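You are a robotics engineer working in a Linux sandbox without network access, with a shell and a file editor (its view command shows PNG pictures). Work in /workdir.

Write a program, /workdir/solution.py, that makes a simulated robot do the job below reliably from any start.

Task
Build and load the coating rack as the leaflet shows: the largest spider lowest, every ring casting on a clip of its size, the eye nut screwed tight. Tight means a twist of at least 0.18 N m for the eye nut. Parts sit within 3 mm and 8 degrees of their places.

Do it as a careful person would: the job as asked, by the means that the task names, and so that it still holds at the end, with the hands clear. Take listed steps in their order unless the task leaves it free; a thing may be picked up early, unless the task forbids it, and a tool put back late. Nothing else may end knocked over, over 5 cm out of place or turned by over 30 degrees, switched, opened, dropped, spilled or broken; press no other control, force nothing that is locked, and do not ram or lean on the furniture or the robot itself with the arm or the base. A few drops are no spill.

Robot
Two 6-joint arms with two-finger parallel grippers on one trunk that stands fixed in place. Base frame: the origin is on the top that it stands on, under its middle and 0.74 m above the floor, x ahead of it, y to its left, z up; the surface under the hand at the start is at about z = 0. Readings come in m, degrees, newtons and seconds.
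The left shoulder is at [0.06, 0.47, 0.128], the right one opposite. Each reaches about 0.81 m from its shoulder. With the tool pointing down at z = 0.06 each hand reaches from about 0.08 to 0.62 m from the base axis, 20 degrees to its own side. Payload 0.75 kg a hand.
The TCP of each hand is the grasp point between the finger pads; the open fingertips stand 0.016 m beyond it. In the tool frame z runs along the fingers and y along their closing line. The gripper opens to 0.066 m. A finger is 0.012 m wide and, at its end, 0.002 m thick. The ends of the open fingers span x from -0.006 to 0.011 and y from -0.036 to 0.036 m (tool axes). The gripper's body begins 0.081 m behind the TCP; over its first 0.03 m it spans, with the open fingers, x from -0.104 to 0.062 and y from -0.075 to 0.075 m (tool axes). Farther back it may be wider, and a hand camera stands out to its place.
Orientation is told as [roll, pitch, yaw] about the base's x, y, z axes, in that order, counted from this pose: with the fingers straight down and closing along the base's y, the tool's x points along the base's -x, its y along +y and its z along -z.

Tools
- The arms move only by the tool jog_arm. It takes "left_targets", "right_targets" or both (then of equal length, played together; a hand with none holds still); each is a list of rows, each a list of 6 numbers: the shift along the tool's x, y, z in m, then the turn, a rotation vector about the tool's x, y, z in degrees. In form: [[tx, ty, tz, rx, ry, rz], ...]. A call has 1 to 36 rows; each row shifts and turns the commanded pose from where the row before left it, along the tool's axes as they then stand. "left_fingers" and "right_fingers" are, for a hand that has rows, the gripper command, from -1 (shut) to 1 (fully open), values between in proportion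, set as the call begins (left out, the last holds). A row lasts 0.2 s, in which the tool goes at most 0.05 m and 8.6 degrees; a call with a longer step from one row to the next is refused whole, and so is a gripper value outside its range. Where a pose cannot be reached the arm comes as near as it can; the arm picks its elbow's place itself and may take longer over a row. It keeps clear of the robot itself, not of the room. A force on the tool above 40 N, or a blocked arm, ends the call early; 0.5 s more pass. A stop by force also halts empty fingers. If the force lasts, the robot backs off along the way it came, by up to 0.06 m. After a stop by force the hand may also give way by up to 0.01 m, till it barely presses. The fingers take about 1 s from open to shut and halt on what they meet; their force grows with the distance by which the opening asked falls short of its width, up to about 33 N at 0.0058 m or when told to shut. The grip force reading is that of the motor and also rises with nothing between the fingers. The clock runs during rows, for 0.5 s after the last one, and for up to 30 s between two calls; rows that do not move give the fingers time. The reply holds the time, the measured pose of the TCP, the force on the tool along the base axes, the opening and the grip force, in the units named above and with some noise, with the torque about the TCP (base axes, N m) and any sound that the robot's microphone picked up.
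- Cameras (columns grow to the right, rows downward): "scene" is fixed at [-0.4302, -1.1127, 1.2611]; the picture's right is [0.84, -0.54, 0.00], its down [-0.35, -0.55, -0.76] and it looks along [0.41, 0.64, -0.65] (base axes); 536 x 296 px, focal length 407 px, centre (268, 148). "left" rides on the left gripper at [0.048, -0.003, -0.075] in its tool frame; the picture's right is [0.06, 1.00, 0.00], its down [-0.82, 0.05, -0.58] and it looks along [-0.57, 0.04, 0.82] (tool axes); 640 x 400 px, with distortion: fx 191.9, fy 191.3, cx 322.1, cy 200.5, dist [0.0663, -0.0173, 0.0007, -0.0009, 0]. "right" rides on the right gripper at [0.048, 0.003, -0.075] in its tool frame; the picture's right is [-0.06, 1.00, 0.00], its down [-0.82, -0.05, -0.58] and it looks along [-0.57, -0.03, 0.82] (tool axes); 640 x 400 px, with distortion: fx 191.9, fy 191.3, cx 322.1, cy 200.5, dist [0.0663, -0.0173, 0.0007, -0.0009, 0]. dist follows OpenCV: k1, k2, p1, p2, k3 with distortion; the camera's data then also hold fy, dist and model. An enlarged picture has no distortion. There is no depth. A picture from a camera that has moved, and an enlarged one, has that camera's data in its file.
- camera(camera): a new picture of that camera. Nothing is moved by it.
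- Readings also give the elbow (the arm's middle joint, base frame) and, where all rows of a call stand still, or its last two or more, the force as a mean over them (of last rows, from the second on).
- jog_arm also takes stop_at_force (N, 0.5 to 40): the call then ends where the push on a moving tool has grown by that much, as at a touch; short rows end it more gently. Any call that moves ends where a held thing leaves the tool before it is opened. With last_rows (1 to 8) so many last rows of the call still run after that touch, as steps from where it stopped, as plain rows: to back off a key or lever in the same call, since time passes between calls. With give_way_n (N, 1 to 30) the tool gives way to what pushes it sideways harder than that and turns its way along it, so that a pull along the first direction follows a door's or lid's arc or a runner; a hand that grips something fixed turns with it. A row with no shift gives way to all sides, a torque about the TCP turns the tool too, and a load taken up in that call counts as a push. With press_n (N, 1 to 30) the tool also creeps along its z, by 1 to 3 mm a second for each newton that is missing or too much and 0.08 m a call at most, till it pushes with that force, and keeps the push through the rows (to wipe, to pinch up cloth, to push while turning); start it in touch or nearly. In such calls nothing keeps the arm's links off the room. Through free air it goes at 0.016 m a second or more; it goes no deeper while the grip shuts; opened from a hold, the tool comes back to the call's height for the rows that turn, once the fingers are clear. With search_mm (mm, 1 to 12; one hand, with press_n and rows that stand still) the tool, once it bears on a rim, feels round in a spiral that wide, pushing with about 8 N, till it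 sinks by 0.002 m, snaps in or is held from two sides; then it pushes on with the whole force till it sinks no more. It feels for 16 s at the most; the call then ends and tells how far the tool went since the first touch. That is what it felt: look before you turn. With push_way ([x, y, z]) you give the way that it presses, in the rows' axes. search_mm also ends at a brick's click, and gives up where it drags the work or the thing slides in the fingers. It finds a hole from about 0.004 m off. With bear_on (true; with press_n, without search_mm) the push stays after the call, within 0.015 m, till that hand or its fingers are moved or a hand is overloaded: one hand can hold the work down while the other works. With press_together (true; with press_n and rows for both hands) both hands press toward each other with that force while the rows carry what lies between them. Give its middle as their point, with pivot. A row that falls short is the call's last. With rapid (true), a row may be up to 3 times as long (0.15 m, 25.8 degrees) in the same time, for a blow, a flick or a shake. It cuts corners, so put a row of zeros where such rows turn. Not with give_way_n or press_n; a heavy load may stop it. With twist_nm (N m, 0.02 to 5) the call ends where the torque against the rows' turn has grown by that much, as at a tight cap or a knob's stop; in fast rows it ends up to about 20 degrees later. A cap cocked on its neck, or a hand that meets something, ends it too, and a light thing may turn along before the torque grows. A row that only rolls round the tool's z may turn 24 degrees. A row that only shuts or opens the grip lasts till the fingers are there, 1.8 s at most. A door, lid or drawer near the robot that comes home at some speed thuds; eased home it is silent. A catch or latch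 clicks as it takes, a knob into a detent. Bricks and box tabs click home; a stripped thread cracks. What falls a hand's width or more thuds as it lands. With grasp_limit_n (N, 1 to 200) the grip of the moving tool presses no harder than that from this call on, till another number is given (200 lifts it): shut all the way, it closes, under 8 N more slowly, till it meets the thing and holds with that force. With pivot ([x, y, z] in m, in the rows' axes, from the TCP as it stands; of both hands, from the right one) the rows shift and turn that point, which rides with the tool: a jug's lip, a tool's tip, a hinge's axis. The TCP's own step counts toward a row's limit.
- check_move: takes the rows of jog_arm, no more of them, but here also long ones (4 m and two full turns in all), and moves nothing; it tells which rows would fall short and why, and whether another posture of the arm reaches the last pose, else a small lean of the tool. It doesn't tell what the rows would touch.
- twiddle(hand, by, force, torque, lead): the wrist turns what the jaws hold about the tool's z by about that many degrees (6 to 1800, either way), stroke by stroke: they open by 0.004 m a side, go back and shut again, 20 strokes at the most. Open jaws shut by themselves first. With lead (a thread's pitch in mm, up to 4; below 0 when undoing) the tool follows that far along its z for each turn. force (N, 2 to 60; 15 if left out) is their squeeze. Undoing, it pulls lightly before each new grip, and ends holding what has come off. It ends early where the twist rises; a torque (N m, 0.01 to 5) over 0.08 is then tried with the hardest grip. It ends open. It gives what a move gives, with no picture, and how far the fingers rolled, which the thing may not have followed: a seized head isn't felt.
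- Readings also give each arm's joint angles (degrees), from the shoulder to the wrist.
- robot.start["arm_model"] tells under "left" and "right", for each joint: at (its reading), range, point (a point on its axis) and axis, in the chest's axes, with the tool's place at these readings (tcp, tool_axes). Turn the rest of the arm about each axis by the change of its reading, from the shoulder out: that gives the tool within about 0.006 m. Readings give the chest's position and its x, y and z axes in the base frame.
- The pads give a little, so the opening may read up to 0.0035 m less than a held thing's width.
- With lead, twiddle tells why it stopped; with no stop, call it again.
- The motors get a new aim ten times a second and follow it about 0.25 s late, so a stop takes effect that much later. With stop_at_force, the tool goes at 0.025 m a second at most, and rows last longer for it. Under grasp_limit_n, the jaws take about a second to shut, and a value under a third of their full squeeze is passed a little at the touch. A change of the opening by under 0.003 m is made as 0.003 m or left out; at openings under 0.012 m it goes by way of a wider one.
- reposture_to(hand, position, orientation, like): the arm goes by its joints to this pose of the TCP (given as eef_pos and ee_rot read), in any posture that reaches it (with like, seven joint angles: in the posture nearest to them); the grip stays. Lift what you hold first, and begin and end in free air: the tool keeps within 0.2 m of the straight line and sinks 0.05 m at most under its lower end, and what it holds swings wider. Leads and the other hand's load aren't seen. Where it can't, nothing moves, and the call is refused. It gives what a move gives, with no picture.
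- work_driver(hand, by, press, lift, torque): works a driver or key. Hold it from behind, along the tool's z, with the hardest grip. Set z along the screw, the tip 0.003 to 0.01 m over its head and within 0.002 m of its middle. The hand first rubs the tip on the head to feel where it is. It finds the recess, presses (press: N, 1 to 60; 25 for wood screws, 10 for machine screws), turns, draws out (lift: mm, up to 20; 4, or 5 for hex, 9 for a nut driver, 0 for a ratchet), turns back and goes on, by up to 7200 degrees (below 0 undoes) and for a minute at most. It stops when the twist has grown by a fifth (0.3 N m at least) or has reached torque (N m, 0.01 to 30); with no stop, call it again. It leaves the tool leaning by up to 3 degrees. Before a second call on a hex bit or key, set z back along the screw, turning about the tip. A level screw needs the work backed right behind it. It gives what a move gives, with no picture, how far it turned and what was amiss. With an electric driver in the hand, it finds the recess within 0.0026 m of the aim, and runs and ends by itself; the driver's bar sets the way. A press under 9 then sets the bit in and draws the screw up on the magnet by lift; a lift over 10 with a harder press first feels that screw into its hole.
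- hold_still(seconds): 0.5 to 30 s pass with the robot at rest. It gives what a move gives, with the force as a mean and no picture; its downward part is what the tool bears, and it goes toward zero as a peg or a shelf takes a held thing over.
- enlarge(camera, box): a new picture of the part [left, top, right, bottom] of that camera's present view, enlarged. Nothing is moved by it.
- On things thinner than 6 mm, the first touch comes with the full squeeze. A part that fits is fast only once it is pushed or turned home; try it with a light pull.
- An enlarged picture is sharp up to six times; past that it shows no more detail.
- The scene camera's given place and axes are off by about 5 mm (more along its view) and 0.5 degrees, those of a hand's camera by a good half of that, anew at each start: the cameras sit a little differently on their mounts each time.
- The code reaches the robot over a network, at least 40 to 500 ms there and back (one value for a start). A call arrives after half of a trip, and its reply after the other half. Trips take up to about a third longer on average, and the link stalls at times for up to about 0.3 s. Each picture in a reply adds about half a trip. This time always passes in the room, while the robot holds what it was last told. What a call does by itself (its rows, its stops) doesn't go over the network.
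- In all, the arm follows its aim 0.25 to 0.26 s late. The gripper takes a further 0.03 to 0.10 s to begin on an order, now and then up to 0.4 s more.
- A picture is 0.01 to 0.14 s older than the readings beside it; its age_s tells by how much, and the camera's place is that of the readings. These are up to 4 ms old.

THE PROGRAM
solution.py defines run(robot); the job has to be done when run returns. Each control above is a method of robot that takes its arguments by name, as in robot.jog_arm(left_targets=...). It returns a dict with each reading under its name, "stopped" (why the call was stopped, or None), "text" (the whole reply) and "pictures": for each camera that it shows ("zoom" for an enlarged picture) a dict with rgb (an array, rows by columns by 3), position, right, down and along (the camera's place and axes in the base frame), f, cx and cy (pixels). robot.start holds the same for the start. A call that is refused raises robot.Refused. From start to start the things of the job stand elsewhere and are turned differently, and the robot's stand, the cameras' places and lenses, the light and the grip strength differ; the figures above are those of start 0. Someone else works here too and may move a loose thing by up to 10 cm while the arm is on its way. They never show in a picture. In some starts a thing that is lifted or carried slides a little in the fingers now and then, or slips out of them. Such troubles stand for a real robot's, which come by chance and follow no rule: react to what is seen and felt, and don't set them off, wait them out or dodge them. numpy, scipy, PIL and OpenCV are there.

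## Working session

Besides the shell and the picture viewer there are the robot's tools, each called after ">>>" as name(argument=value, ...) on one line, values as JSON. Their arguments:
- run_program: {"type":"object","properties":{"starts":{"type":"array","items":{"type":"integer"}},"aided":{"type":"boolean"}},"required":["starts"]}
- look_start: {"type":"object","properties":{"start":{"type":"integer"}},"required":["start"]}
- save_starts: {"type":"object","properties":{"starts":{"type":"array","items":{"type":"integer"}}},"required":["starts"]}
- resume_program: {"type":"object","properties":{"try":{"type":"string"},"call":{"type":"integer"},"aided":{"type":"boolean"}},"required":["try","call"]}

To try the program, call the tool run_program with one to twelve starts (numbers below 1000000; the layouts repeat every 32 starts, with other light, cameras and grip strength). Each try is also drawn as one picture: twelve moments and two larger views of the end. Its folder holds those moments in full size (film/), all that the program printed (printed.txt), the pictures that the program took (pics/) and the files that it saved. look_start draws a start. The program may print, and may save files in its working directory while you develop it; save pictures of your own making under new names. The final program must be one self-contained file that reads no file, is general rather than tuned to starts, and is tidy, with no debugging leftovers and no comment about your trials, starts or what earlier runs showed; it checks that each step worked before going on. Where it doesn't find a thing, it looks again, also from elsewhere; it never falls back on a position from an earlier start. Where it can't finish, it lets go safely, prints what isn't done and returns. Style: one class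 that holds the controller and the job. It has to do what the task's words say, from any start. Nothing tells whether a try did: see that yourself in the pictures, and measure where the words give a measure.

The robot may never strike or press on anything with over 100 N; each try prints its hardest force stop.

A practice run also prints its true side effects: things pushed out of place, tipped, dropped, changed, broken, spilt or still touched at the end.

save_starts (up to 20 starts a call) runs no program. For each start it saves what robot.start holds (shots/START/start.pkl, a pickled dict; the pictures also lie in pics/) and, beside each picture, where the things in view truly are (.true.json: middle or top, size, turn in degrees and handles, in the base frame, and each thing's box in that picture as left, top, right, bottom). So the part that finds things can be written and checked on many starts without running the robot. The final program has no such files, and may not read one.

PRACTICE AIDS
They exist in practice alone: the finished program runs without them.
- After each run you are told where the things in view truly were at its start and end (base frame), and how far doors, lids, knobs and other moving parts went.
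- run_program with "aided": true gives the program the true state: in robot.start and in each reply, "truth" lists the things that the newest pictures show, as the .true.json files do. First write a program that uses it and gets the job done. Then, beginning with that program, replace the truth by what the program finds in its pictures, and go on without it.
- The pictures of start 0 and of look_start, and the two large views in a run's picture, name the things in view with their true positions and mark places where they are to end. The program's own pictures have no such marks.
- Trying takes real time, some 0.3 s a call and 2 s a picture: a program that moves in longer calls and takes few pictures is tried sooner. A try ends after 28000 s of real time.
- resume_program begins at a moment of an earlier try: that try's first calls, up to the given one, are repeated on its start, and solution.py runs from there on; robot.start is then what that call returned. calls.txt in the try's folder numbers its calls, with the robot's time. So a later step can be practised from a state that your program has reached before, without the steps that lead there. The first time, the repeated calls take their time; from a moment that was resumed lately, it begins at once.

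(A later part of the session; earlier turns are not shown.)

>>> run_program(starts=[400,401,402,403,404,405,406,407,408,409,410,411])

```text
start 400: the program ran to its end; ended at 2097 s after 960 calls; force stops 0; side effects: none; picture: runs/069_start400/film.png
truly, at the start (base frame, m): spacer middle [0.392, -0.182, 0.008], turned -115.0 degrees; large spider middle [0.285, -0.075, 0.01], turned -45.0 degrees; large ring casting middle [0.295, 0.566, 0.023], turned -29.0 degrees; large ring casting middle [0.263, 0.508, 0.023], turned -29.0 degrees; large ring casting middle [0.231, 0.45, 0.023], turned -29.0 degrees; large ring casting middle [0.2, 0.392, 0.023], turned -29.0 degrees; spacer middle [0.438, -0.263, 0.008], turned -29.0 degrees; medium spider middle [0.212, -0.261, 0.01], turned -68.0 degrees; medium ring casting middle [0.363, 0.528, 0.023], turned -29.0 degrees; medium ring casting middle [0.331, 0.47, 0.023], turned -29.0 degrees; medium ring casting middle [0.3, 0.412, 0.023], turned -29.0 degrees; medium ring casting middle [0.268, 0.354, 0.023], turned -29.0 degrees; spacer middle [0.391, -0.289, 0.008], turned -122.0 degrees; small spider middle [0.445, -0.055, 0.01], turned -45.0 degrees; small ring casting middle [0.423, 0.495, 0.023], turned -29.0 degrees; small ring casting middle [0.391, 0.437, 0.023], turned -29.0 degrees
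truly, at the end (base frame, m): spacer middle [0.311, 0.159, 0.098], turned 32.0 degrees; large spider middle [0.311, 0.159, 0.044], turned -2.0 degrees; large ring casting middle [0.386, 0.159, 0.039], turned -2.0 degrees; large ring casting middle [0.312, 0.234, 0.039], turned 88.0 degrees; large ring casting middle [0.236, 0.161, 0.039], turned 178.0 degrees; large ring casting middle [0.31, 0.084, 0.039], turned -92.0 degrees; spacer middle [0.31, 0.159, 0.026], turned 94.0 degrees; medium spider middle [0.311, 0.159, 0.08], turned -138.0 degrees; medium ring casting middle [0.353, 0.114, 0.075], turned -49.0 degrees; medium ring casting middle [0.355, 0.202, 0.075], turned 42.0 degrees; medium ring casting middle [0.268, 0.204, 0.075], turned 132.0 degrees; medium ring casting middle [0.266, 0.116, 0.075], turned -138.0 degrees; spacer middle [0.311, 0.159, 0.062], turned -25.0 degrees; small spider middle [0.311, 0.159, 0.116], turned -4.0 degrees; small ring casting middle [0.361, 0.157, 0.111], turned -5.0 degrees; small ring casting middle [0.313, 0.21, 0.111], turned 86.0 degrees
Trying again: the left arm was stopped on its way.
Trying again: the eye nut does not go onto its stud.
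The rack is built and loaded, its eye nut tight.

start 401: the program ran to its end; ended at 1684 s after 828 calls; force stops 0; side effects: none; picture: runs/069_start401/film.png
truly, at the start (base frame, m): spacer middle [0.396, -0.203, 0.008], turned -88.0 degrees; large spider middle [0.285, -0.075, 0.01], turned -45.0 degrees; large ring casting middle [0.219, 0.543, 0.023], turned 4.0 degrees; large ring casting middle [0.223, 0.477, 0.023], turned 4.0 degrees; large ring casting middle [0.228, 0.411, 0.023], turned 4.0 degrees; large ring casting middle [0.232, 0.346, 0.023], turned 4.0 degrees; spacer middle [0.481, -0.284, 0.008], turned 175.0 degrees; medium spider middle [0.24, -0.272, 0.01], turned -49.0 degrees; medium ring casting middle [0.297, 0.548, 0.023], turned 4.0 degrees; medium ring casting middle [0.301, 0.482, 0.023], turned 4.0 degrees; medium ring casting middle [0.305, 0.416, 0.023], turned 4.0 degrees; medium ring casting middle [0.31, 0.35, 0.023], turned 4.0 degrees; spacer middle [0.404, -0.365, 0.008], turned -109.0 degrees; small spider middle [0.445, -0.055, 0.01], turned -45.0 degrees; small ring casting middle [0.365, 0.552, 0.023], turned 4.0 degrees; small ring casting middle [0.369, 0.486, 0.023], turned 4.0 degrees
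truly, at the end (base frame, m): spacer middle [0.311, 0.16, 0.062], turned -3.0 degrees; large spider middle [0.311, 0.16, 0.044], turned -2.0 degrees; large ring casting middle [0.386, 0.159, 0.039], turned -2.0 degrees; large ring casting middle [0.312, 0.234, 0.039], turned 87.0 degrees; large ring casting middle [0.236, 0.161, 0.039], turned 178.0 degrees; large ring casting middle [0.311, 0.084, 0.039], turned -92.0 degrees; spacer middle [0.311, 0.16, 0.098], turned 175.0 degrees; medium spider middle [0.311, 0.16, 0.08], turned -138.0 degrees; medium ring casting middle [0.354, 0.115, 0.075], turned -49.0 degrees; medium ring casting middle [0.356, 0.202, 0.075], turned 42.0 degrees; medium ring casting middle [0.266, 0.116, 0.075], turned -137.0 degrees; medium ring casting middle [0.268, 0.205, 0.075], turned 131.0 degrees; spacer middle [0.311, 0.159, 0.026], turned -119.0 degrees; small spider middle [0.311, 0.16, 0.116], turned -4.0 degrees; small ring casting middle [0.362, 0.158, 0.111], turned -4.0 degrees; small ring casting middle [0.314, 0.21, 0.111], turned 86.0 degrees
The rack is built and loaded, its eye nut tight.

start 402: the program ran to its end; ended at 1372 s after 797 calls; force stops 0; side effects: none; picture: runs/069_start402/film.png
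truly, at the start (base frame, m): spacer middle [0.47, -0.293, 0.008], turned -123.0 degrees; large spider middle [0.233, -0.182, 0.01], turned -43.0 degrees; large ring casting middle [0.308, 0.516, 0.023], turned -26.0 degrees; large ring casting middle [0.279, 0.457, 0.023], turned -26.0 degrees; large ring casting middle [0.25, 0.397, 0.023], turned -26.0 degrees; large ring casting middle [0.221, 0.338, 0.023], turned -26.0 degrees; spacer middle [0.399, -0.302, 0.008], turned -108.0 degrees; medium spider middle [0.27, -0.345, 0.01], turned -45.0 degrees; medium ring casting middle [0.378, 0.481, 0.023], turned -26.0 degrees; medium ring casting middle [0.349, 0.422, 0.023], turned -26.0 degrees; medium ring casting middle [0.32, 0.363, 0.023], turned -26.0 degrees; medium ring casting middle [0.291, 0.304, 0.023], turned -26.0 degrees; spacer middle [0.42, -0.414, 0.008], turned -96.0 degrees; small spider middle [0.445, -0.155, 0.01], turned -45.0 degrees; small ring casting middle [0.439, 0.451, 0.023], turned -26.0 degrees; small ring casting middle [0.41, 0.392, 0.023], turned -26.0 degrees
truly, at the end (base frame, m): spacer middle [0.31, 0.06, 0.062], turned -31.0 degrees; large spider middle [0.311, 0.059, 0.044], turned -91.0 degrees; large ring casting middle [0.311, -0.015, 0.039], turned -92.0 degrees; large ring casting middle [0.385, 0.059, 0.039], turned -2.0 degrees; large ring casting middle [0.31, 0.134, 0.039], turned 88.0 degrees; large ring casting middle [0.235, 0.06, 0.039], turned 177.0 degrees; spacer middle [0.31, 0.059, 0.026], turned -20.0 degrees; medium spider middle [0.311, 0.06, 0.08], turned -138.0 degrees; medium ring casting middle [0.266, 0.017, 0.075], turned -138.0 degrees; medium ring casting middle [0.354, 0.014, 0.075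], turned -48.0 degrees; medium ring casting middle [0.355, 0.102, 0.075], turned 42.0 degrees; medium ring casting middle [0.268, 0.104, 0.075], turned 132.0 degrees; spacer middle [0.311, 0.06, 0.098], turned -94.0 degrees; small spider middle [0.311, 0.06, 0.116], turned -3.0 degrees; small ring casting middle [0.313, 0.11, 0.111], turned 87.0 degrees; small ring casting middle [0.261, 0.061, 0.111], turned 175.0 degrees
Trying again: the collar is not where it was.
The rack is built and loaded, its eye nut tight.

start 403: the program ran to its end; ended at 1653 s after 838 calls; force stops 0; side effects: none; picture: runs/069_start403/film.png
truly, at the start (base frame, m): spacer middle [0.386, -0.349, 0.008], turned 72.0 degrees; large spider middle [0.285, -0.075, 0.01], turned -45.0 degrees; large ring casting middle [0.223, 0.542, 0.023], turned 23.0 degrees; large ring casting middle [0.249, 0.482, 0.023], turned 23.0 degrees; large ring casting middle [0.274, 0.421, 0.023], turned 23.0 degrees; large ring casting middle [0.299, 0.36, 0.023], turned 23.0 degrees; medium spider middle [0.142, -0.259, 0.01], turned -74.0 degrees; medium ring casting middle [0.295, 0.572, 0.023], turned 23.0 degrees; medium ring casting middle [0.321, 0.511, 0.023], turned 23.0 degrees; medium ring casting middle [0.346, 0.45, 0.023], turned 23.0 degrees; medium ring casting middle [0.371, 0.389, 0.023], turned 23.0 degrees; spacer middle [0.379, -0.259, 0.008], turned -119.0 degrees; small spider middle [0.445, -0.055, 0.01], turned -45.0 degrees; small ring casting middle [0.358, 0.598, 0.023], turned 23.0 degrees; small ring casting middle [0.384, 0.537, 0.023], turned 23.0 degrees; small ring casting middle [0.409, 0.476, 0.023], turned 23.0 degrees
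truly, at the end (base frame, m): spacer middle [0.311, 0.159, 0.026], turned 80.0 degrees; large spider middle [0.311, 0.159, 0.044], turned -1.0 degrees; large ring casting middle [0.386, 0.159, 0.039], turned -1.0 degrees; large ring casting middle [0.311, 0.234, 0.039], turned 88.0 degrees; large ring casting middle [0.236, 0.159, 0.039], turned 179.0 degrees; large ring casting middle [0.311, 0.084, 0.039], turned -92.0 degrees; spacer middle [0.31, 0.159, 0.098], turned -8.0 degrees; medium spider middle [0.311, 0.159, 0.08], turned 43.0 degrees; medium ring casting middle [0.266, 0.116, 0.075], turned -137.0 degrees; medium ring casting middle [0.353, 0.115, 0.075], turned -48.0 degrees; medium ring casting middle [0.355, 0.203, 0.075], turned 43.0 degrees; medium ring casting middle [0.268, 0.205, 0.075], turned 132.0 degrees; spacer middle [0.31, 0.159, 0.062], turned 105.0 degrees; small spider middle [0.311, 0.159, 0.116], turned -94.0 degrees; small ring casting middle [0.361, 0.157, 0.111], turned -4.0 degrees; small ring casting middle [0.313, 0.209, 0.111], turned 85.0 degrees
The rack is built and loaded, its eye nut tight.

start 404: the program ran to its end; ended at 2347 s after 1022 calls; force stops 0; side effects: none; picture: runs/069_start404/film.png
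truly, at the start (base frame, m): spacer middle [0.399, -0.343, 0.008], turned -92.0 degrees; large spider middle [0.28, -0.23, 0.01], turned -49.0 degrees; large ring casting middle [0.245, 0.395, 0.023], turned 13.0 degrees; large ring casting middle [0.26, 0.331, 0.023], turned 13.0 degrees; large ring casting middle [0.274, 0.266, 0.023], turned 13.0 degrees; large ring casting middle [0.289, 0.202, 0.023], turned 13.0 degrees; medium spider middle [0.27, -0.395, 0.01], turned -45.0 degrees; medium ring casting middle [0.321, 0.412, 0.023], turned 13.0 degrees; medium ring casting middle [0.336, 0.348, 0.023], turned 13.0 degrees; medium ring casting middle [0.35, 0.283, 0.023], turned 13.0 degrees; medium ring casting middle [0.365, 0.219, 0.023], turned 13.0 degrees; spacer middle [0.459, -0.454, 0.008], turned 178.0 degrees; small spider middle [0.445, -0.205, 0.01], turned -45.0 degrees; small ring casting middle [0.388, 0.427, 0.023], turned 13.0 degrees; small ring casting middle [0.402, 0.362, 0.023], turned 13.0 degrees; small ring casting middle [0.417, 0.298, 0.023], turned 13.0 degrees
truly, at the end (base frame, m): spacer middle [0.31, 0.01, 0.062], turned 120.0 degrees; large spider middle [0.31, 0.01, 0.044], turned -90.0 degrees; large ring casting middle [0.308, 0.085, 0.039], turned 90.0 degrees; large ring casting middle [0.235, 0.008, 0.039], turned -180.0 degrees; large ring casting middle [0.311, -0.065, 0.039], turned -90.0 degrees; large ring casting middle [0.385, 0.012, 0.039], turned 0.0 degrees; medium spider middle [0.31, 0.01, 0.08], turned -134.0 degrees; medium ring casting middle [0.356, -0.032, 0.075], turned -44.0 degrees; medium ring casting middle [0.353, 0.055, 0.075], turned 45.0 degrees; medium ring casting middle [0.265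, 0.052, 0.075], turned 135.0 degrees; medium ring casting middle [0.268, -0.036, 0.075], turned -134.0 degrees; spacer middle [0.31, 0.009, 0.026], turned -150.0 degrees; small spider middle [0.31, 0.01, 0.116], turned 91.0 degrees; small ring casting middle [0.26, 0.008, 0.111], turned 179.0 degrees; small ring casting middle [0.36, 0.012, 0.111], turned 1.0 degrees; small ring casting middle [0.308, 0.06, 0.111], turned 91.0 degrees
Trying again: the right arm was stopped on its way.
Trying again: the right arm was stopped on its way.
Trying again: the right arm was stopped on its way.
While looking: could not find every nut or lying nut.
While looking: could not find every nut or lying nut.
While looking: could not find every nut or lying nut.
Trying again: no further nut is to be found.
While looking: could not find every nut or lying nut.
While looking: could not find every nut or lying nut.
While looking: could not find every nut or lying nut.
Trying again: no further nut is to be found.
While looking: could not find every nut or lying nut.
While looking: could not find every nut or lying nut.
While looking: could not find every nut or lying nut.
Stopping: no further nut is to be found.
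Not done: eye nut not tight.

start 405: the program ran to its end; ended at 1696 s after 882 calls; force stops 0; side effects: none; picture: runs/069_start405/film.png
truly, at the start (base frame, m): spacer middle [0.417, -0.188, 0.008], turned -78.0 degrees; large spider middle [0.285, -0.075, 0.01], turned -45.0 degrees; large ring casting middle [0.271, 0.523, 0.023], turned 8.0 degrees; large ring casting middle [0.28, 0.458, 0.023], turned 8.0 degrees; large ring casting middle [0.289, 0.392, 0.023], turned 8.0 degrees; large ring casting middle [0.298, 0.327, 0.023], turned 8.0 degrees; spacer middle [0.485, -0.338, 0.008], turned -13.0 degrees; medium spider middle [0.211, -0.264, 0.01], turned -62.0 degrees; medium ring casting middle [0.348, 0.534, 0.023], turned 8.0 degrees; medium ring casting middle [0.357, 0.468, 0.023], turned 8.0 degrees; medium ring casting middle [0.366, 0.403, 0.023], turned 8.0 degrees; medium ring casting middle [0.375, 0.337, 0.023], turned 8.0 degrees; spacer middle [0.382, -0.285, 0.008], turned -69.0 degrees; small spider middle [0.445, -0.055, 0.01], turned -45.0 degrees; small ring casting middle [0.415, 0.543, 0.023], turned 8.0 degrees; small ring casting middle [0.424, 0.477, 0.023], turned 8.0 degrees
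truly, at the end (base frame, m): spacer middle [0.311, 0.159, 0.098], turned 134.0 degrees; large spider middle [0.311, 0.159, 0.044], turned -1.0 degrees; large ring casting middle [0.385, 0.16, 0.039], turned -1.0 degrees; large ring casting middle [0.31, 0.234, 0.039], turned 89.0 degrees; large ring casting middle [0.236, 0.159, 0.039], turned 178.0 degrees; large ring casting middle [0.311, 0.085, 0.039], turned -91.0 degrees; spacer middle [0.311, 0.159, 0.062], turned 177.0 degrees; medium spider middle [0.311, 0.159, 0.08], turned -137.0 degrees; medium ring casting middle [0.354, 0.115, 0.075], turned -47.0 degrees; medium ring casting middle [0.355, 0.203, 0.075], turned 43.0 degrees; medium ring casting middle [0.267, 0.116, 0.075], turned -137.0 degrees; medium ring casting middle [0.267, 0.203, 0.075], turned 133.0 degrees; spacer middle [0.31, 0.16, 0.026], turned 166.0 degrees; small spider middle [0.311, 0.159, 0.116], turned -93.0 degrees; small ring casting middle [0.312, 0.21, 0.111], turned 88.0 degrees; small ring casting middle [0.31, 0.109, 0.111], turned -93.0 degrees
The rack is built and loaded, its eye nut tight.

start 406: the program ran to its end; ended at 1471 s after 782 calls; force stops 0; side effects: none; picture: runs/069_start406/film.png
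truly, at the start (base frame, m): spacer middle [0.416, -0.343, 0.008], turned -92.0 degrees; large spider middle [0.285, -0.225, 0.01], turned -45.0 degrees; large ring casting middle [0.258, 0.364, 0.023], turned 2.0 degrees; large ring casting middle [0.26, 0.298, 0.023], turned 2.0 degrees; large ring casting middle [0.262, 0.232, 0.023], turned 2.0 degrees; large ring casting middle [0.264, 0.166, 0.023], turned 2.0 degrees; spacer middle [0.475, -0.498, 0.008], turned 2.0 degrees; medium spider middle [0.257, -0.441, 0.01], turned -61.0 degrees; medium ring casting middle [0.336, 0.366, 0.023], turned 2.0 degrees; medium ring casting middle [0.338, 0.3, 0.023], turned 2.0 degrees; medium ring casting middle [0.34, 0.234, 0.023], turned 2.0 degrees; medium ring casting middle [0.342, 0.168, 0.023], turned 2.0 degrees; spacer middle [0.407, -0.482, 0.008], turned -94.0 degrees; small spider middle [0.445, -0.205, 0.01], turned -45.0 degrees; small ring casting middle [0.404, 0.367, 0.023], turned 2.0 degrees; small ring casting middle [0.406, 0.301, 0.023], turned 2.0 degrees
truly, at the end (base frame, m): spacer middle [0.312, 0.008, 0.098], turned 83.0 degrees; large spider middle [0.311, 0.008, 0.044], turned -91.0 degrees; large ring casting middle [0.311, 0.082, 0.039], turned 88.0 degrees; large ring casting middle [0.236, 0.007, 0.039], turned 179.0 degrees; large ring casting middle [0.312, -0.067, 0.039], turned -91.0 degrees; large ring casting middle [0.387, 0.008, 0.039], turned -1.0 degrees; spacer middle [0.312, 0.008, 0.062], turned -32.0 degrees; medium spider middle [0.311, 0.008, 0.08], turned -137.0 degrees; medium ring casting middle [0.355, 0.051, 0.075], turned 43.0 degrees; medium ring casting middle [0.267, -0.036, 0.075], turned -137.0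 degrees; medium ring casting middle [0.267, 0.052, 0.075], turned 132.0 degrees; medium ring casting middle [0.355, -0.036, 0.075], turned -47.0 degrees; spacer middle [0.311, 0.009, 0.026], turned -60.0 degrees; small spider middle [0.311, 0.008, 0.116], turned 87.0 degrees; small ring casting middle [0.261, 0.01, 0.111], turned 177.0 degrees; small ring casting middle [0.362, 0.006, 0.111], turned -3.0 degrees
The rack is built and loaded, its eye nut tight.

start 407: the program ran to its end; ended at 1611 s after 780 calls; force stops 0; side effects: none; picture: runs/069_start407/film.png
truly, at the start (base frame, m): spacer middle [0.407, -0.287, 0.008], turned -103.0 degrees; large spider middle [0.285, -0.175, 0.01], turned -45.0 degrees; large ring casting middle [0.213, 0.401, 0.023], turned 1.0 degrees; large ring casting middle [0.214, 0.335, 0.023], turned 1.0 degrees; large ring casting middle [0.214, 0.269, 0.023], turned 1.0 degrees; large ring casting middle [0.215, 0.203, 0.023], turned 1.0 degrees; spacer middle [0.644, -0.229, 0.008], turned 118.0 degrees; medium spider middle [0.239, -0.318, 0.01], turned -39.0 degrees; medium ring casting middle [0.291, 0.402, 0.023], turned 1.0 degrees; medium ring casting middle [0.292, 0.336, 0.023], turned 1.0 degrees; medium ring casting middle [0.292, 0.27, 0.023], turned 1.0 degrees; medium ring casting middle [0.293, 0.204, 0.023], turned 1.0 degrees; spacer middle [0.466, -0.443, 0.008], turned -150.0 degrees; small spider middle [0.445, -0.155, 0.01], turned -45.0 degrees; small ring casting middle [0.359, 0.403, 0.023], turned 1.0 degrees; small ring casting middle [0.36, 0.337, 0.023], turned 1.0 degrees
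truly, at the end (base frame, m): spacer middle [0.31, 0.059, 0.062], turned -18.0 degrees; large spider middle [0.31, 0.059, 0.044], turned 89.0 degrees; large ring casting middle [0.235, 0.059, 0.039], turned 178.0 degrees; large ring casting middle [0.31, -0.016, 0.039], turned -91.0 degrees; large ring casting middle [0.386, 0.059, 0.039], turned -2.0 degrees; large ring casting middle [0.31, 0.134, 0.039], turned 89.0 degrees; spacer middle [0.31, 0.059, 0.098], turned 85.0 degrees; medium spider middle [0.31, 0.059, 0.08], turned -137.0 degrees; medium ring casting middle [0.355, 0.103, 0.075], turned 42.0 degrees; medium ring casting middle [0.267, 0.104, 0.075], turned 132.0 degrees; medium ring casting middle [0.354, 0.015, 0.075], turned -47.0 degrees; medium ring casting middle [0.266, 0.016, 0.075], turned -138.0 degrees; spacer middle [0.311, 0.059, 0.026], turned 158.0 degrees; small spider middle [0.311, 0.059, 0.116], turned -4.0 degrees; small ring casting middle [0.312, 0.11, 0.111], turned 85.0 degrees; small ring casting middle [0.26, 0.061, 0.111], turned 176.0 degrees
Trying again: the spacer is not where it was.
The rack is built and loaded, its eye nut tight.

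start 408: the program ran to its end; ended at 1958 s after 896 calls; force stops 0; side effects: none; picture: runs/069_start408/film.png
truly, at the start (base frame, m): spacer middle [0.399, -0.392, 0.008], turned -96.0 degrees; large spider middle [0.285, -0.275, 0.01], turned -45.0 degrees; large ring casting middle [0.196, 0.339, 0.023], turned -25.0 degrees; large ring casting middle [0.168, 0.279, 0.023], turned -25.0 degrees; large ring casting middle [0.14, 0.22, 0.023], turned -25.0 degrees; large ring casting middle [0.112, 0.16, 0.023], turned -25.0 degrees; spacer middle [0.496, -0.381, 0.008], turned -72.0 degrees; medium spider middle [0.27, -0.445, 0.01], turned -45.0 degrees; medium ring casting middle [0.266, 0.306, 0.023], turned -25.0 degrees; medium ring casting middle [0.238, 0.246, 0.023], turned -25.0 degrees; medium ring casting middle [0.21, 0.186, 0.023], turned -25.0 degrees; medium ring casting middle [0.182, 0.127, 0.023], turned -25.0 degrees; spacer middle [0.477, -0.551, 0.008], turned -98.0 degrees; small spider middle [0.445, -0.255, 0.01], turned -45.0 degrees; small ring casting middle [0.328, 0.277, 0.023], turned -25.0 degrees; small ring casting middle [0.3, 0.217, 0.023], turned -25.0 degrees
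truly, at the end (base frame, m): spacer middle [0.311, -0.039, 0.026], turned -171.0 degrees; large spider middle [0.31, -0.039, 0.044], turned 88.0 degrees; large ring casting middle [0.311, 0.035, 0.039], turned 88.0 degrees; large ring casting middle [0.386, -0.04, 0.039], turned -1.0 degrees; large ring casting middle [0.309, -0.115, 0.039], turned -91.0 degrees; large ring casting middle [0.236, -0.039, 0.039], turned 178.0 degrees; spacer middle [0.31, -0.039, 0.098], turned 74.0 degrees; medium spider middle [0.31, -0.039, 0.08], turned -136.0 degrees; medium ring casting middle [0.354, 0.004, 0.075], turned 43.0 degrees; medium ring casting middle [0.266, 0.004, 0.075], turned 132.0 degrees; medium ring casting middle [0.354, -0.083, 0.075], turned -47.0 degrees; medium ring casting middle [0.267, -0.083, 0.075], turned -136.0 degrees; spacer middle [0.31, -0.039, 0.062], turned -119.0 degrees; small spider middle [0.31, -0.039, 0.116], turned 86.0 degrees; small ring casting middle [0.26, -0.037, 0.111], turned 176.0 degrees; small ring casting middle [0.312, 0.01, 0.111], turned 86.0 degrees
The rack is built and loaded, its eye nut tight.

start 409: the program ran to its end; ended at 1552 s after 777 calls; force stops 0; side effects: none; picture: runs/069_start409/film.png
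truly, at the start (base frame, m): spacer middle [0.465, -0.27, 0.008], turned -88.0 degrees; large spider middle [0.283, -0.199, 0.01], turned -47.0 degrees; large ring casting middle [0.289, 0.448, 0.023], turned -32.0 degrees; large ring casting middle [0.254, 0.392, 0.023], turned -32.0 degrees; large ring casting middle [0.22, 0.336, 0.023], turned -32.0 degrees; large ring casting middle [0.185, 0.28, 0.023], turned -32.0 degrees; spacer middle [0.555, -0.204, 0.008], turned -156.0 degrees; medium spider middle [0.27, -0.345, 0.01], turned -45.0 degrees; medium ring casting middle [0.355, 0.407, 0.023], turned -32.0 degrees; medium ring casting middle [0.321, 0.351, 0.023], turned -32.0 degrees; medium ring casting middle [0.286, 0.294, 0.023], turned -32.0 degrees; medium ring casting middle [0.251, 0.238, 0.023], turned -32.0 degrees; spacer middle [0.44, -0.394, 0.008], turned 27.0 degrees; small spider middle [0.387, -0.134, 0.01], turned -33.0 degrees; small ring casting middle [0.413, 0.371, 0.023], turned -32.0 degrees; small ring casting middle [0.378, 0.315, 0.023], turned -32.0 degrees
truly, at the end (base frame, m): spacer middle [0.31, 0.059, 0.062], turned -29.0 degrees; large spider middle [0.311, 0.059, 0.044], turned 179.0 degrees; large ring casting middle [0.311, -0.016, 0.039], turned -91.0 degrees; large ring casting middle [0.386, 0.059, 0.039], turned -1.0 degrees; large ring casting middle [0.31, 0.134, 0.039], turned 89.0 degrees; large ring casting middle [0.235, 0.059, 0.039], turned 178.0 degrees; spacer middle [0.311, 0.059, 0.098], turned -129.0 degrees; medium spider middle [0.31, 0.059, 0.08], turned 133.0 degrees; medium ring casting middle [0.267, 0.103, 0.075], turned 132.0 degrees; medium ring casting middle [0.266, 0.015, 0.075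], turned -138.0 degrees; medium ring casting middle [0.354, 0.014, 0.075], turned -47.0 degrees; medium ring casting middle [0.355, 0.102, 0.075], turned 43.0 degrees; spacer middle [0.31, 0.059, 0.026], turned -30.0 degrees; small spider middle [0.311, 0.059, 0.116], turned 86.0 degrees; small ring casting middle [0.309, 0.009, 0.111], turned -94.0 degrees; small ring casting middle [0.26, 0.061, 0.111], turned 176.0 degrees
The rack is built and loaded, its eye nut tight.

start 410: the program ran to its end; ended at 1615 s after 782 calls; force stops 0; side effects: none; picture: runs/069_start410/film.png
truly, at the start (base frame, m): spacer middle [0.518, -0.281, 0.008], turned -17.0 degrees; large spider middle [0.285, -0.175, 0.01], turned -45.0 degrees; large ring casting middle [0.3, 0.44, 0.023], turned -24.0 degrees; large ring casting middle [0.273, 0.38, 0.023], turned -24.0 degrees; large ring casting middle [0.245, 0.32, 0.023], turned -24.0 degrees; large ring casting middle [0.218, 0.26, 0.023], turned -24.0 degrees; spacer middle [0.412, -0.357, 0.008], turned -97.0 degrees; medium spider middle [0.27, -0.345, 0.01], turned -45.0 degrees; medium ring casting middle [0.371, 0.408, 0.023], turned -24.0 degrees; medium ring casting middle [0.344, 0.348, 0.023], turned -24.0 degrees; medium ring casting middle [0.316, 0.287, 0.023], turned -24.0 degrees; medium ring casting middle [0.289, 0.227, 0.023], turned -24.0 degrees; spacer middle [0.424, -0.472, 0.008], turned -80.0 degrees; small spider middle [0.445, -0.155, 0.01], turned -45.0 degrees; small ring casting middle [0.405, 0.319, 0.023], turned -24.0 degrees; small ring casting middle [0.378, 0.259, 0.023], turned -24.0 degrees
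truly, at the end (base frame, m): spacer middle [0.31, 0.06, 0.098], turned 38.0 degrees; large spider middle [0.31, 0.06, 0.044], turned -92.0 degrees; large ring casting middle [0.384, 0.06, 0.039], turned -2.0 degrees; large ring casting middle [0.311, 0.135, 0.039], turned 88.0 degrees; large ring casting middle [0.235, 0.061, 0.039], turned 178.0 degrees; large ring casting middle [0.309, -0.015, 0.039], turned -92.0 degrees; spacer middle [0.31, 0.06, 0.062], turned 163.0 degrees; medium spider middle [0.31, 0.06, 0.08], turned -137.0 degrees; medium ring casting middle [0.265, 0.016, 0.075], turned -137.0 degrees; medium ring casting middle [0.353, 0.016, 0.075], turned -46.0 degrees; medium ring casting middle [0.355, 0.104, 0.075], turned 42.0 degrees; medium ring casting middle [0.266, 0.105, 0.075], turned 133.0 degrees; spacer middle [0.31, 0.061, 0.026], turned -157.0 degrees; small spider middle [0.31, 0.06, 0.116], turned -4.0 degrees; small ring casting middle [0.308, 0.01, 0.111], turned -94.0 degrees; small ring casting middle [0.259, 0.063, 0.111], turned 176.0 degrees
The rack is built and loaded, its eye nut tight.

start 411: the program ran to its end; ended at 1901 s after 883 calls; force stops 0; side effects: none; picture: runs/069_start411/film.png
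truly, at the start (base frame, m): spacer middle [0.49, -0.573, 0.008], turned 170.0 degrees; large spider middle [0.285, -0.375, 0.01], turned -45.0 degrees; large ring casting middle [0.188, 0.293, 0.023], turned -8.0 degrees; large ring casting middle [0.179, 0.228, 0.023], turned -8.0 degrees; large ring casting middle [0.169, 0.162, 0.023], turned -8.0 degrees; large ring casting middle [0.16, 0.097, 0.023], turned -8.0 degrees; spacer middle [0.395, -0.533, 0.008], turned -90.0 degrees; medium spider middle [0.244, -0.586, 0.01], turned -49.0 degrees; medium ring casting middle [0.265, 0.282, 0.023], turned -8.0 degrees; medium ring casting middle [0.256, 0.216, 0.023], turned -8.0 degrees; medium ring casting middle [0.246, 0.151, 0.023], turned -8.0 degrees; medium ring casting middle [0.237, 0.086, 0.023], turned -8.0 degrees; spacer middle [0.629, -0.462, 0.008], turned 56.0 degrees; small spider middle [0.445, -0.355, 0.01], turned -45.0 degrees; small ring casting middle [0.332, 0.272, 0.023], turned -8.0 degrees; small ring casting middle [0.323, 0.206, 0.023], turned -8.0 degrees
truly, at the end (base frame, m): spacer middle [0.309, -0.14, 0.026], turned 17.0 degrees; large spider middle [0.31, -0.14, 0.044], turned -92.0 degrees; large ring casting middle [0.31, -0.065, 0.039], turned 88.0 degrees; large ring casting middle [0.235, -0.14, 0.039], turned 178.0 degrees; large ring casting middle [0.384, -0.141, 0.039], turned -2.0 degrees; large ring casting middle [0.309, -0.216, 0.039], turned -92.0 degrees; spacer middle [0.31, -0.14, 0.062], turned 122.0 degrees; medium spider middle [0.31, -0.14, 0.08], turned 131.0 degrees; medium ring casting middle [0.352, -0.186, 0.075], turned -48.0 degrees; medium ring casting middle [0.356, -0.098, 0.075], turned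 41.0 degrees; medium ring casting middle [0.268, -0.095, 0.075], turned 131.0 degrees; medium ring casting middle [0.265, -0.183, 0.075], turned -139.0 degrees; spacer middle [0.31, -0.14, 0.098], turned 84.0 degrees; small spider middle [0.31, -0.14, 0.116], turned 177.0 degrees; small ring casting middle [0.308, -0.19, 0.111], turned -93.0 degrees; small ring casting middle [0.359, -0.142, 0.111], turned -3.0 degrees
Trying again: the large spider is not where it was.
The rack is built and loaded, its eye nut tight.
```

```bash
cd /workdir/dev; cat mp.py lastpics.py; ls ../runs/069_start404/film; grep -n -i "left the tool\|stopped" ../runs/069_start404/calls.txt | head; head -3 ../runs/069_start404/calls.txt
```

```text
"""mp.py cols scale run:n,n ... : plain montage of a run's own pictures"""
import sys, glob, cv2, numpy as np
cols, sc, ims = int(sys.argv[1]), float(sys.argv[2]), []
for arg in sys.argv[3:]:
    run, spec = arg.split(':')
    files = sorted(glob.glob(f'/workdir/runs/{run}/pics/*.png'), key=lambda f: int(f.split('/')[-1].split('_')[0]))
    for n in spec.split(','):
        f = files[int(n)] if int(n) < 0 else [f for f in files if int(f.split('/')[-1].split('_')[0]) == int(n)][0]
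        im = cv2.imread(f)
        im = cv2.copyMakeBorder(im, 0, max(0, 400 - im.shape[0]), 0, max(0, 640 - im.shape[1]), 0)[:400, :640]
        im = cv2.resize(im, None, fx=sc, fy=sc, interpolation=cv2.INTER_AREA if sc < 1 else cv2.INTER_CUBIC)
        cv2.putText(im, run.split('start')[-1] + ':' + f.split('/')[-1][:-4], (4, 14), 0, .5, (255, 0, 255), 1)
        ims.append(im)
while len(ims) % cols: ims.append(ims[0] * 0)
cv2.imwrite('/workdir/view/a.png', np.vstack([np.hstack(ims[i:i + cols]) for i in range(0, len(ims), cols)]))
import sys, json, glob, os, re
import numpy as np
run = sys.argv[1]
files = sorted(glob.glob(f'/workdir/runs/{run}/pics/*.json'), key=lambda f: int(os.path.basename(f).split('_')[0]))
a, b = (int(x) for x in sys.argv[2].split(':'))
for f in files:
    n = int(os.path.basename(f).split('_')[0])
    if not a <= n <= b: continue
    d = json.load(open(f))
    p, al = np.array(d['position']), np.array(d['along'])
    if 'cx' in d:
        from PIL import Image
        w, h = Image.open(f[:-5] + '.png').size
        ray = al + np.array(d['right']) * (w / 2 - d['cx']) / d['f'] + np.array(d['down']) * (h / 2 - d['cy']) / d['f']
    hit = p + ray * (0.04 - p[2]) / ray[2]
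    print(os.path.basename(f), np.round(p, 3), np.round(hit[:2], 3), round(d['f']))
00_0s.png
01_63s.png
02_132s.png
03_227s.png
04_355s.png
05_543s.png
06_832s.png
07_1025s.png
08_1270s.png
09_1571s.png
10_1943s.png
11_2347s.png
1 0.9 s reposture_to
2 3.5 s jog_arm
3 8.6 s jog_arm
```

View /workdir/runs/069_start404/film.png

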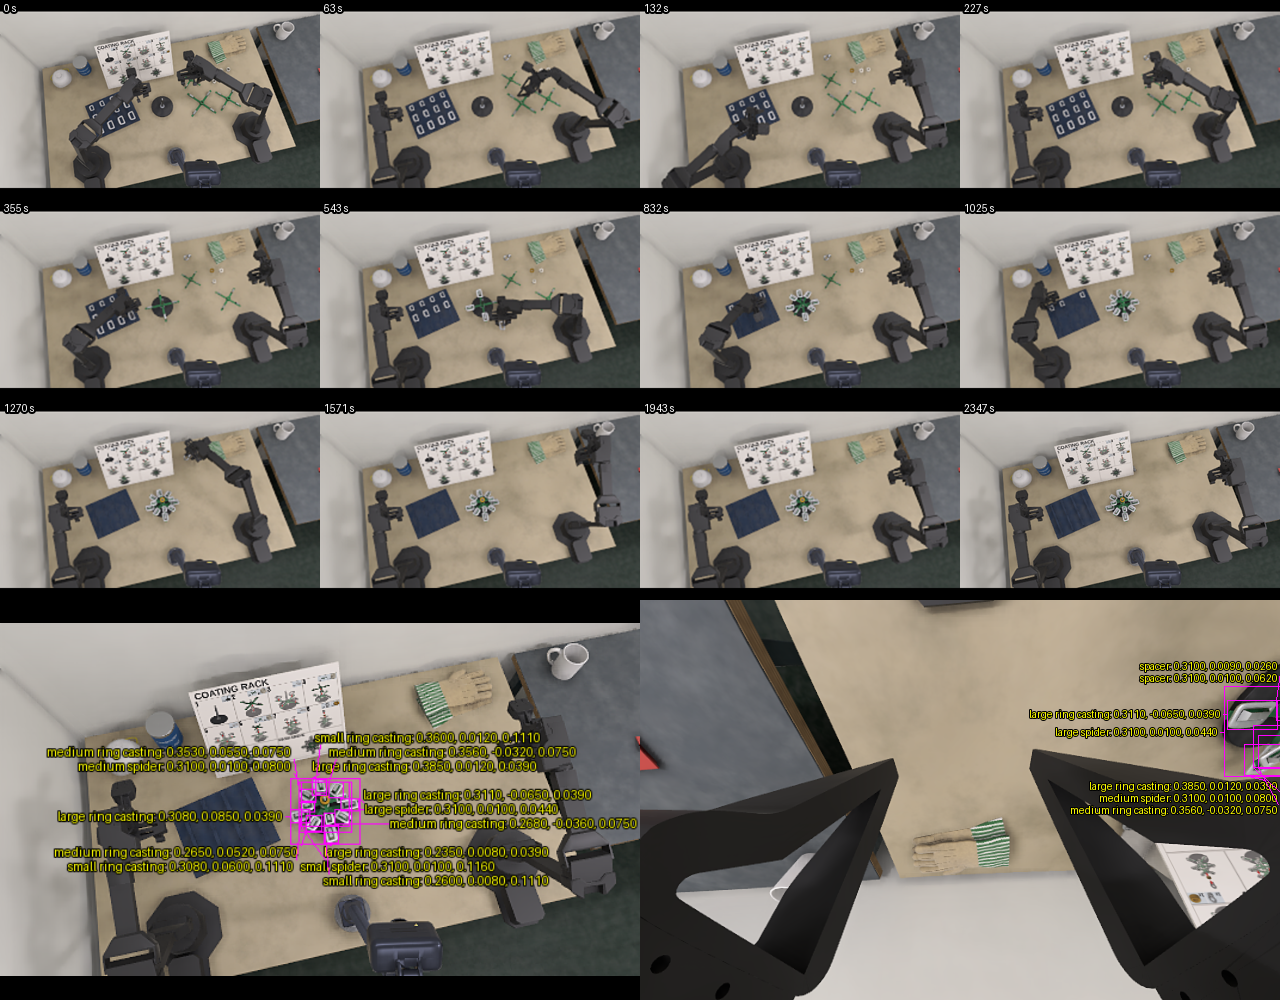

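```bash
cd /workdir/dev; awk '$2>1180 && $2<1340' ../runs/069_start404/calls.txt | awk '{printf "%s:%s:%s ",$1,$2,substr($4,1,3)}'; echo; n=$(awk '$2<1180 && ($4=="camera"||$4=="enlarge")' ../runs/069_start404/calls.txt | wc -l); echo $n; python lastpics.py 069_start404 $((n-2)):$((n+22))
```

```text
586:1180.6:jog 587:1182.8:jog 588:1184.7:jog 589:1186.8:jog 590:1187.9:rep 591:1193.9:jog 592:1195.5:jog 593:1195.9:cam 594:1196.5:enl 595:1199.2:jog 596:1205.5:jog 597:1205.8:enl 598:1208.0:jog 599:1209.0:rep 600:1209.3:enl 601:1211.5:jog 602:1212.5:rep 603:1213.5:rep 604:1214.9:jog 605:1217.1:jog 606:1217.4:enl 607:1224.3:jog 608:1224.6:enl 609:1225.0:enl 610:1227.1:jog 611:1228.1:rep 612:1229.1:rep 613:1230.4:rep 614:1231.4:rep 615:1232.4:rep 616:1233.4:rep 617:1234.4:rep 618:1235.5:rep 619:1237.3:jog 620:1239.3:jog 621:1241.3:jog 622:1242.7:jog 623:1244.9:jog 624:1245.2:enl 625:1258.2:jog 626:1264.6:jog 627:1264.9:enl 628:1267.0:jog 629:1267.3:enl 630:1269.5:jog 631:1270.6:rep 632:1271.6:rep 633:1272.7:rep 634:1273.7:rep 635:1275.5:jog 636:1276.9:jog 637:1279.3:jog 638:1286.2:jog 639:1288.4:jog 640:1290.2:jog 641:1291.6:jog 642:1293.8:jog 643:1309.4:jog 644:1313.3:jog 645:1313.5:enl 646:1315.7:jog 647:1316.7:rep 648:1317.0:enl 649:1319.2:jog 650:1320.2:rep 651:1321.2:rep 652:1322.2:rep 653:1323.2:rep 654:1324.9:jog 655:1326.6:jog 656:1328.8:jog 657:1331.7:jog 658:1333.8:jog 659:1335.6:jog 660:1337.8:jog 661:1338.8:rep 
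171
170_zoom.json [ 0.263 -0.216  0.136] [ 0.279 -0.235] 223
173_zoom.json [0.3   0.033 0.268] [ 0.309 -0.014] 223
174_zoom.json [0.3   0.033 0.268] [0.316 0.023] 639
188_zoom.json [0.301 0.033 0.263] [0.312 0.031] 383
193_zoom.json [0.251 0.19  0.15 ] [0.281 0.193] 695
```

```bash
cd /workdir/dev; ls ../runs/069_start404/pics/*.png | wc -l; python lastpics.py 069_start404 0:9999 | tail -150 | head -60;  awk '$1>660 && $1<720' ../runs/069_start404/calls.txt | awk '{printf "%s:%s:%s ",$1,$2,substr($4,1,3)}'
```

```text
350
773_right.json [ 0.344 -0.607  0.4  ] [ 0.822 -0.657] 192
776_right.json [ 0.163 -0.099  0.398] [0.561 0.111] 192
780_left.json [0.222 0.273 0.402] [0.471 0.265] 192
782_left.json [0.198 0.16  0.405] [0.337 0.15 ] 192
784_left.json [0.342 0.393 0.401] [0.638 0.385] 192
786_left.json [0.207 0.117 0.404] [ 0.542 -0.025] 192
788_left.json [0.282 0.162 0.404] [0.712 0.069] 192
790_left.json [0.27  0.371 0.393] [0.368 0.38 ] 192
792_left.json [0.281 0.441 0.398] [0.497 0.609] 192
795_right.json [ 0.263 -0.143  0.4  ] [ 0.56  -0.146] 192
797_right.json [ 0.257 -0.151  0.397] [ 0.53  -0.176] 192
799_right.json [ 0.343 -0.337  0.398] [ 0.721 -0.377] 192
801_right.json [ 0.273 -0.38   0.392] [ 0.385 -0.435] 192
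803_right.json [ 0.34  -0.245  0.401] [ 1.006 -0.288] 192
805_right.json [ 0.254 -0.137  0.399] [0.841 0.005] 192
808_right.json [ 0.28 -0.51  0.4 ] [ 0.525 -0.551] 192
810_right.json [ 0.195 -0.109  0.399] [ 0.368 -0.123] 192
811_zoom.json [ 0.195 -0.109  0.399] [ 0.537 -0.115] 1138
813_right.json [ 0.346 -0.613  0.399] [ 0.807 -0.66 ] 192
815_right.json [ 0.174 -0.102  0.4  ] [0.57  0.084] 192
818_left.json [0.24  0.276 0.401] [0.489 0.265] 192
819_zoom.json [0.241 0.276 0.401] [0.633 0.377] 1129
821_left.json [0.198 0.141 0.403] [0.349 0.13 ] 192
823_left.json [0.343 0.375 0.4  ] [0.605 0.367] 192
825_left.json [0.181 0.106 0.404] [ 0.492 -0.025] 192
827_left.json [0.29  0.164 0.405] [0.712 0.081] 192
829_left.json [0.274 0.381 0.395] [0.376 0.39 ] 192
831_left.json [0.28 0.44 0.4 ] [0.49  0.586] 192
834_right.json [ 0.266 -0.146  0.399] [ 0.606 -0.102] 192
836_right.json [ 0.249 -0.136  0.4  ] [ 0.533 -0.152] 192
839_right.json [ 0.344 -0.35   0.399] [ 0.774 -0.391] 192
840_zoom.json [ 0.344 -0.35   0.399] [ 0.527 -0.145] 1136
842_right.json [ 0.276 -0.395  0.396] [ 0.393 -0.449] 192
844_right.json [ 0.343 -0.29   0.401] [ 1.014 -0.334] 192
846_right.json [ 0.255 -0.137  0.401] [0.851 0.003] 192
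848_right.json [ 0.283 -0.509  0.398] [ 0.534 -0.552] 192
850_right.json [ 0.181 -0.105  0.398] [ 0.338 -0.09 ] 192
852_right.json [ 0.346 -0.602  0.399] [ 0.839 -0.649] 192
854_right.json [ 0.183 -0.105  0.398] [0.608 0.109] 192
857_left.json [0.214 0.252 0.402] [0.461 0.241] 192
858_zoom.json [0.214 0.252 0.402] [0.63  0.374] 1130
860_left.json [0.198 0.152 0.404] [0.358 0.142] 192
862_left.json [0.343 0.398 0.401] [0.643 0.388] 192
864_left.json [0.192 0.111 0.402] [ 0.497 -0.006] 192
866_left.json [0.29  0.163 0.402] [0.708 0.084] 192
868_left.json [0.274 0.378 0.392] [0.369 0.384] 192
870_left.json [0.281 0.441 0.399] [0.495 0.588] 192
873_left.json [0.227 0.278 0.4  ] [0.471 0.27 ] 192
874_zoom.json [0.227 0.278 0.4  ] [0.632 0.377] 1130
876_left.json [0.198 0.153 0.405] [0.352 0.142] 192
878_left.json [0.344 0.374 0.4  ] [0.656 0.365] 192
880_left.json [0.202 0.114 0.403] [ 0.534 -0.032] 192
882_left.json [0.286 0.162 0.402] [0.723 0.073] 192
884_left.json [0.264 0.357 0.395] [0.358 0.367] 192
886_left.json [0.282 0.443 0.4  ] [0.508 0.587] 192
889_right.json [ 0.229 -0.156  0.398] [ 0.504 -0.182] 192
891_right.json [ 0.344 -0.348  0.399] [ 0.776 -0.39 ] 192
893_right.json [ 0.282 -0.424  0.396] [ 0.398 -0.473] 192
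895_right.json [ 0.342 -0.291  0.4  ] [ 1.172 -0.338] 192
897_right.json [ 0.252 -0.138  0.399] [0.798 0.009] 192
661:1338.8:rep 662:1342.9:jog 663:1344.3:jog 664:1344.6:cam 665:1345.2:enl 666:1362.0:jog 667:1368.5:jog 668:1368.7:enl 669:1370.9:jog 670:1371.2:enl 671:1373.4:jog 672:1374.4:rep 673:1376.2:jog 674:1377.8:jog 675:1380.1:jog 676:1387.8:jog 677:1390.0:jog 678:1391.8:jog 679:1393.3:jog 680:1395.5:jog 681:1397.3:jog 682:1404.8:jog 683:1405.2:enl 684:1407.3:jog 685:1408.4:rep 686:1408.7:enl 687:1410.8:jog 688:1411.9:rep 689:1412.9:rep 690:1414.5:jog 691:1416.7:jog 692:1422.8:jog 693:1424.9:jog 694:1426.5:jog 695:1428.7:jog 696:1429.8:rep 697:1433.0:jog 698:1434.6:jog 699:1434.9:cam 700:1438.5:jog 701:1438.8:cam 702:1444.0:jog 703:1444.3:cam 704:1448.3:jog 705:1448.7:cam 706:1453.9:jog 707:1454.2:cam 708:1458.8:jog 709:1459.2:cam 710:1465.4:jog 711:1465.7:cam 712:1472.0:jog 713:1472.3:cam 714:1480.0:jog 715:1480.3:cam 716:1488.3:jog 717:1488.6:cam 718:1495.4:jog 719:1499.9:jog 
```

```bash
cd /workdir/dev; python lastpics.py 069_start404 620:712; python mp.py 3 0.8 069_start404:629,648,664,670,686,699,703,707,709
```

```text
626_zoom.json [0.381 0.015 0.24 ] [0.34  0.007] 934
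631_zoom.json [ 0.482 -0.359  0.144] [ 0.483 -0.354] 1047
633_zoom.json [ 0.484 -0.357  0.121] [ 0.483 -0.352] 871
639_zoom.json [ 0.483 -0.357  0.142] [ 0.482 -0.349] 861
647_right.json [ 0.344 -0.327  0.397] [ 0.757 -0.366] 192
648_zoom.json [ 0.344 -0.327  0.397] [ 0.475 -0.365] 1143
652_zoom.json [ 0.472 -0.328  0.133] [ 0.473 -0.342] 1049
655_zoom.json [ 0.472 -0.329  0.111] [ 0.473 -0.34 ] 870
661_zoom.json [ 0.473 -0.329  0.133] [ 0.474 -0.346] 852
663_zoom.json [0.298 0.032 0.26 ] [0.32  0.003] 861
664_zoom.json [0.298 0.032 0.26 ] [0.306 0.02 ] 388
679_zoom.json [0.298 0.031 0.259] [0.317 0.009] 1126
682_zoom.json [ 0.568 -0.191  0.129] [ 0.592 -0.207] 617
684_zoom.json [ 0.568 -0.192  0.106] [ 0.59  -0.206] 526
701_zoom.json [ 0.353 -0.547  0.078] [ 0.373 -0.51 ] 607
704_zoom.json [ 0.353 -0.546  0.056] [ 0.366 -0.523] 653Traceback (most recent call last):
  File "/workdir/dev/mp.py", line 8, in <module>
    f = files[int(n)] if int(n) < 0 else [f for f in files if int(f.split('/')[-1].split('_')[0]) == int(n)][0]
                                         ~~~~~~~~~~~~~~~~~~~~~~~~~~~~~~~~~~~~~~~~~~~~~~~~~~~~~~~~~~~~~~~~~~~^^^
IndexError: list index out of range
```

View /workdir/view/a.png

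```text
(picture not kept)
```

```bash
cd /workdir/dev; python lastpics.py 069_start404 700:780; python mp.py 3 0.8 069_start404:$(python lastpics.py 069_start404 704:780 | cut -d_ -f1 | head -12 | paste -sd,)
```

```text
701_zoom.json [ 0.353 -0.547  0.078] [ 0.373 -0.51 ] 607
704_zoom.json [ 0.353 -0.546  0.056] [ 0.366 -0.523] 653
721_right.json [ 0.343 -0.397  0.398] [ 0.674 -0.435] 192
722_zoom.json [ 0.343 -0.397  0.398] [ 0.365 -0.348] 1177
725_zoom.json [ 0.34  -0.341  0.135] [ 0.343 -0.327] 737
727_zoom.json [ 0.34  -0.342  0.112] [ 0.343 -0.326] 595
740_zoom.json [ 0.322 -0.291  0.139] [ 0.333 -0.285] 958
744_zoom.json [ 0.324 -0.292  0.118] [ 0.332 -0.285] 774
757_right.json [ 0.25  -0.133  0.397] [ 0.58  -0.092] 192
759_right.json [ 0.248 -0.139  0.399] [ 0.523 -0.164] 192
761_right.json [ 0.343 -0.373  0.398] [ 0.726 -0.413] 192
763_right.json [ 0.264 -0.372  0.397] [ 0.391 -0.432] 192
765_right.json [ 0.342 -0.307  0.399] [ 1.042 -0.351] 192
767_right.json [ 0.251 -0.138  0.4  ] [0.814 0.01 ] 192
769_right.json [ 0.292 -0.482  0.4  ] [ 0.545 -0.523] 192
771_right.json [ 0.187 -0.108  0.397] [ 0.334 -0.108] 192
773_right.json [ 0.344 -0.607  0.4  ] [ 0.822 -0.657] 192
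776_right.json [ 0.163 -0.099  0.398] [0.561 0.111] 192
780_left.json [0.222 0.273 0.402] [0.471 0.265] 192
```

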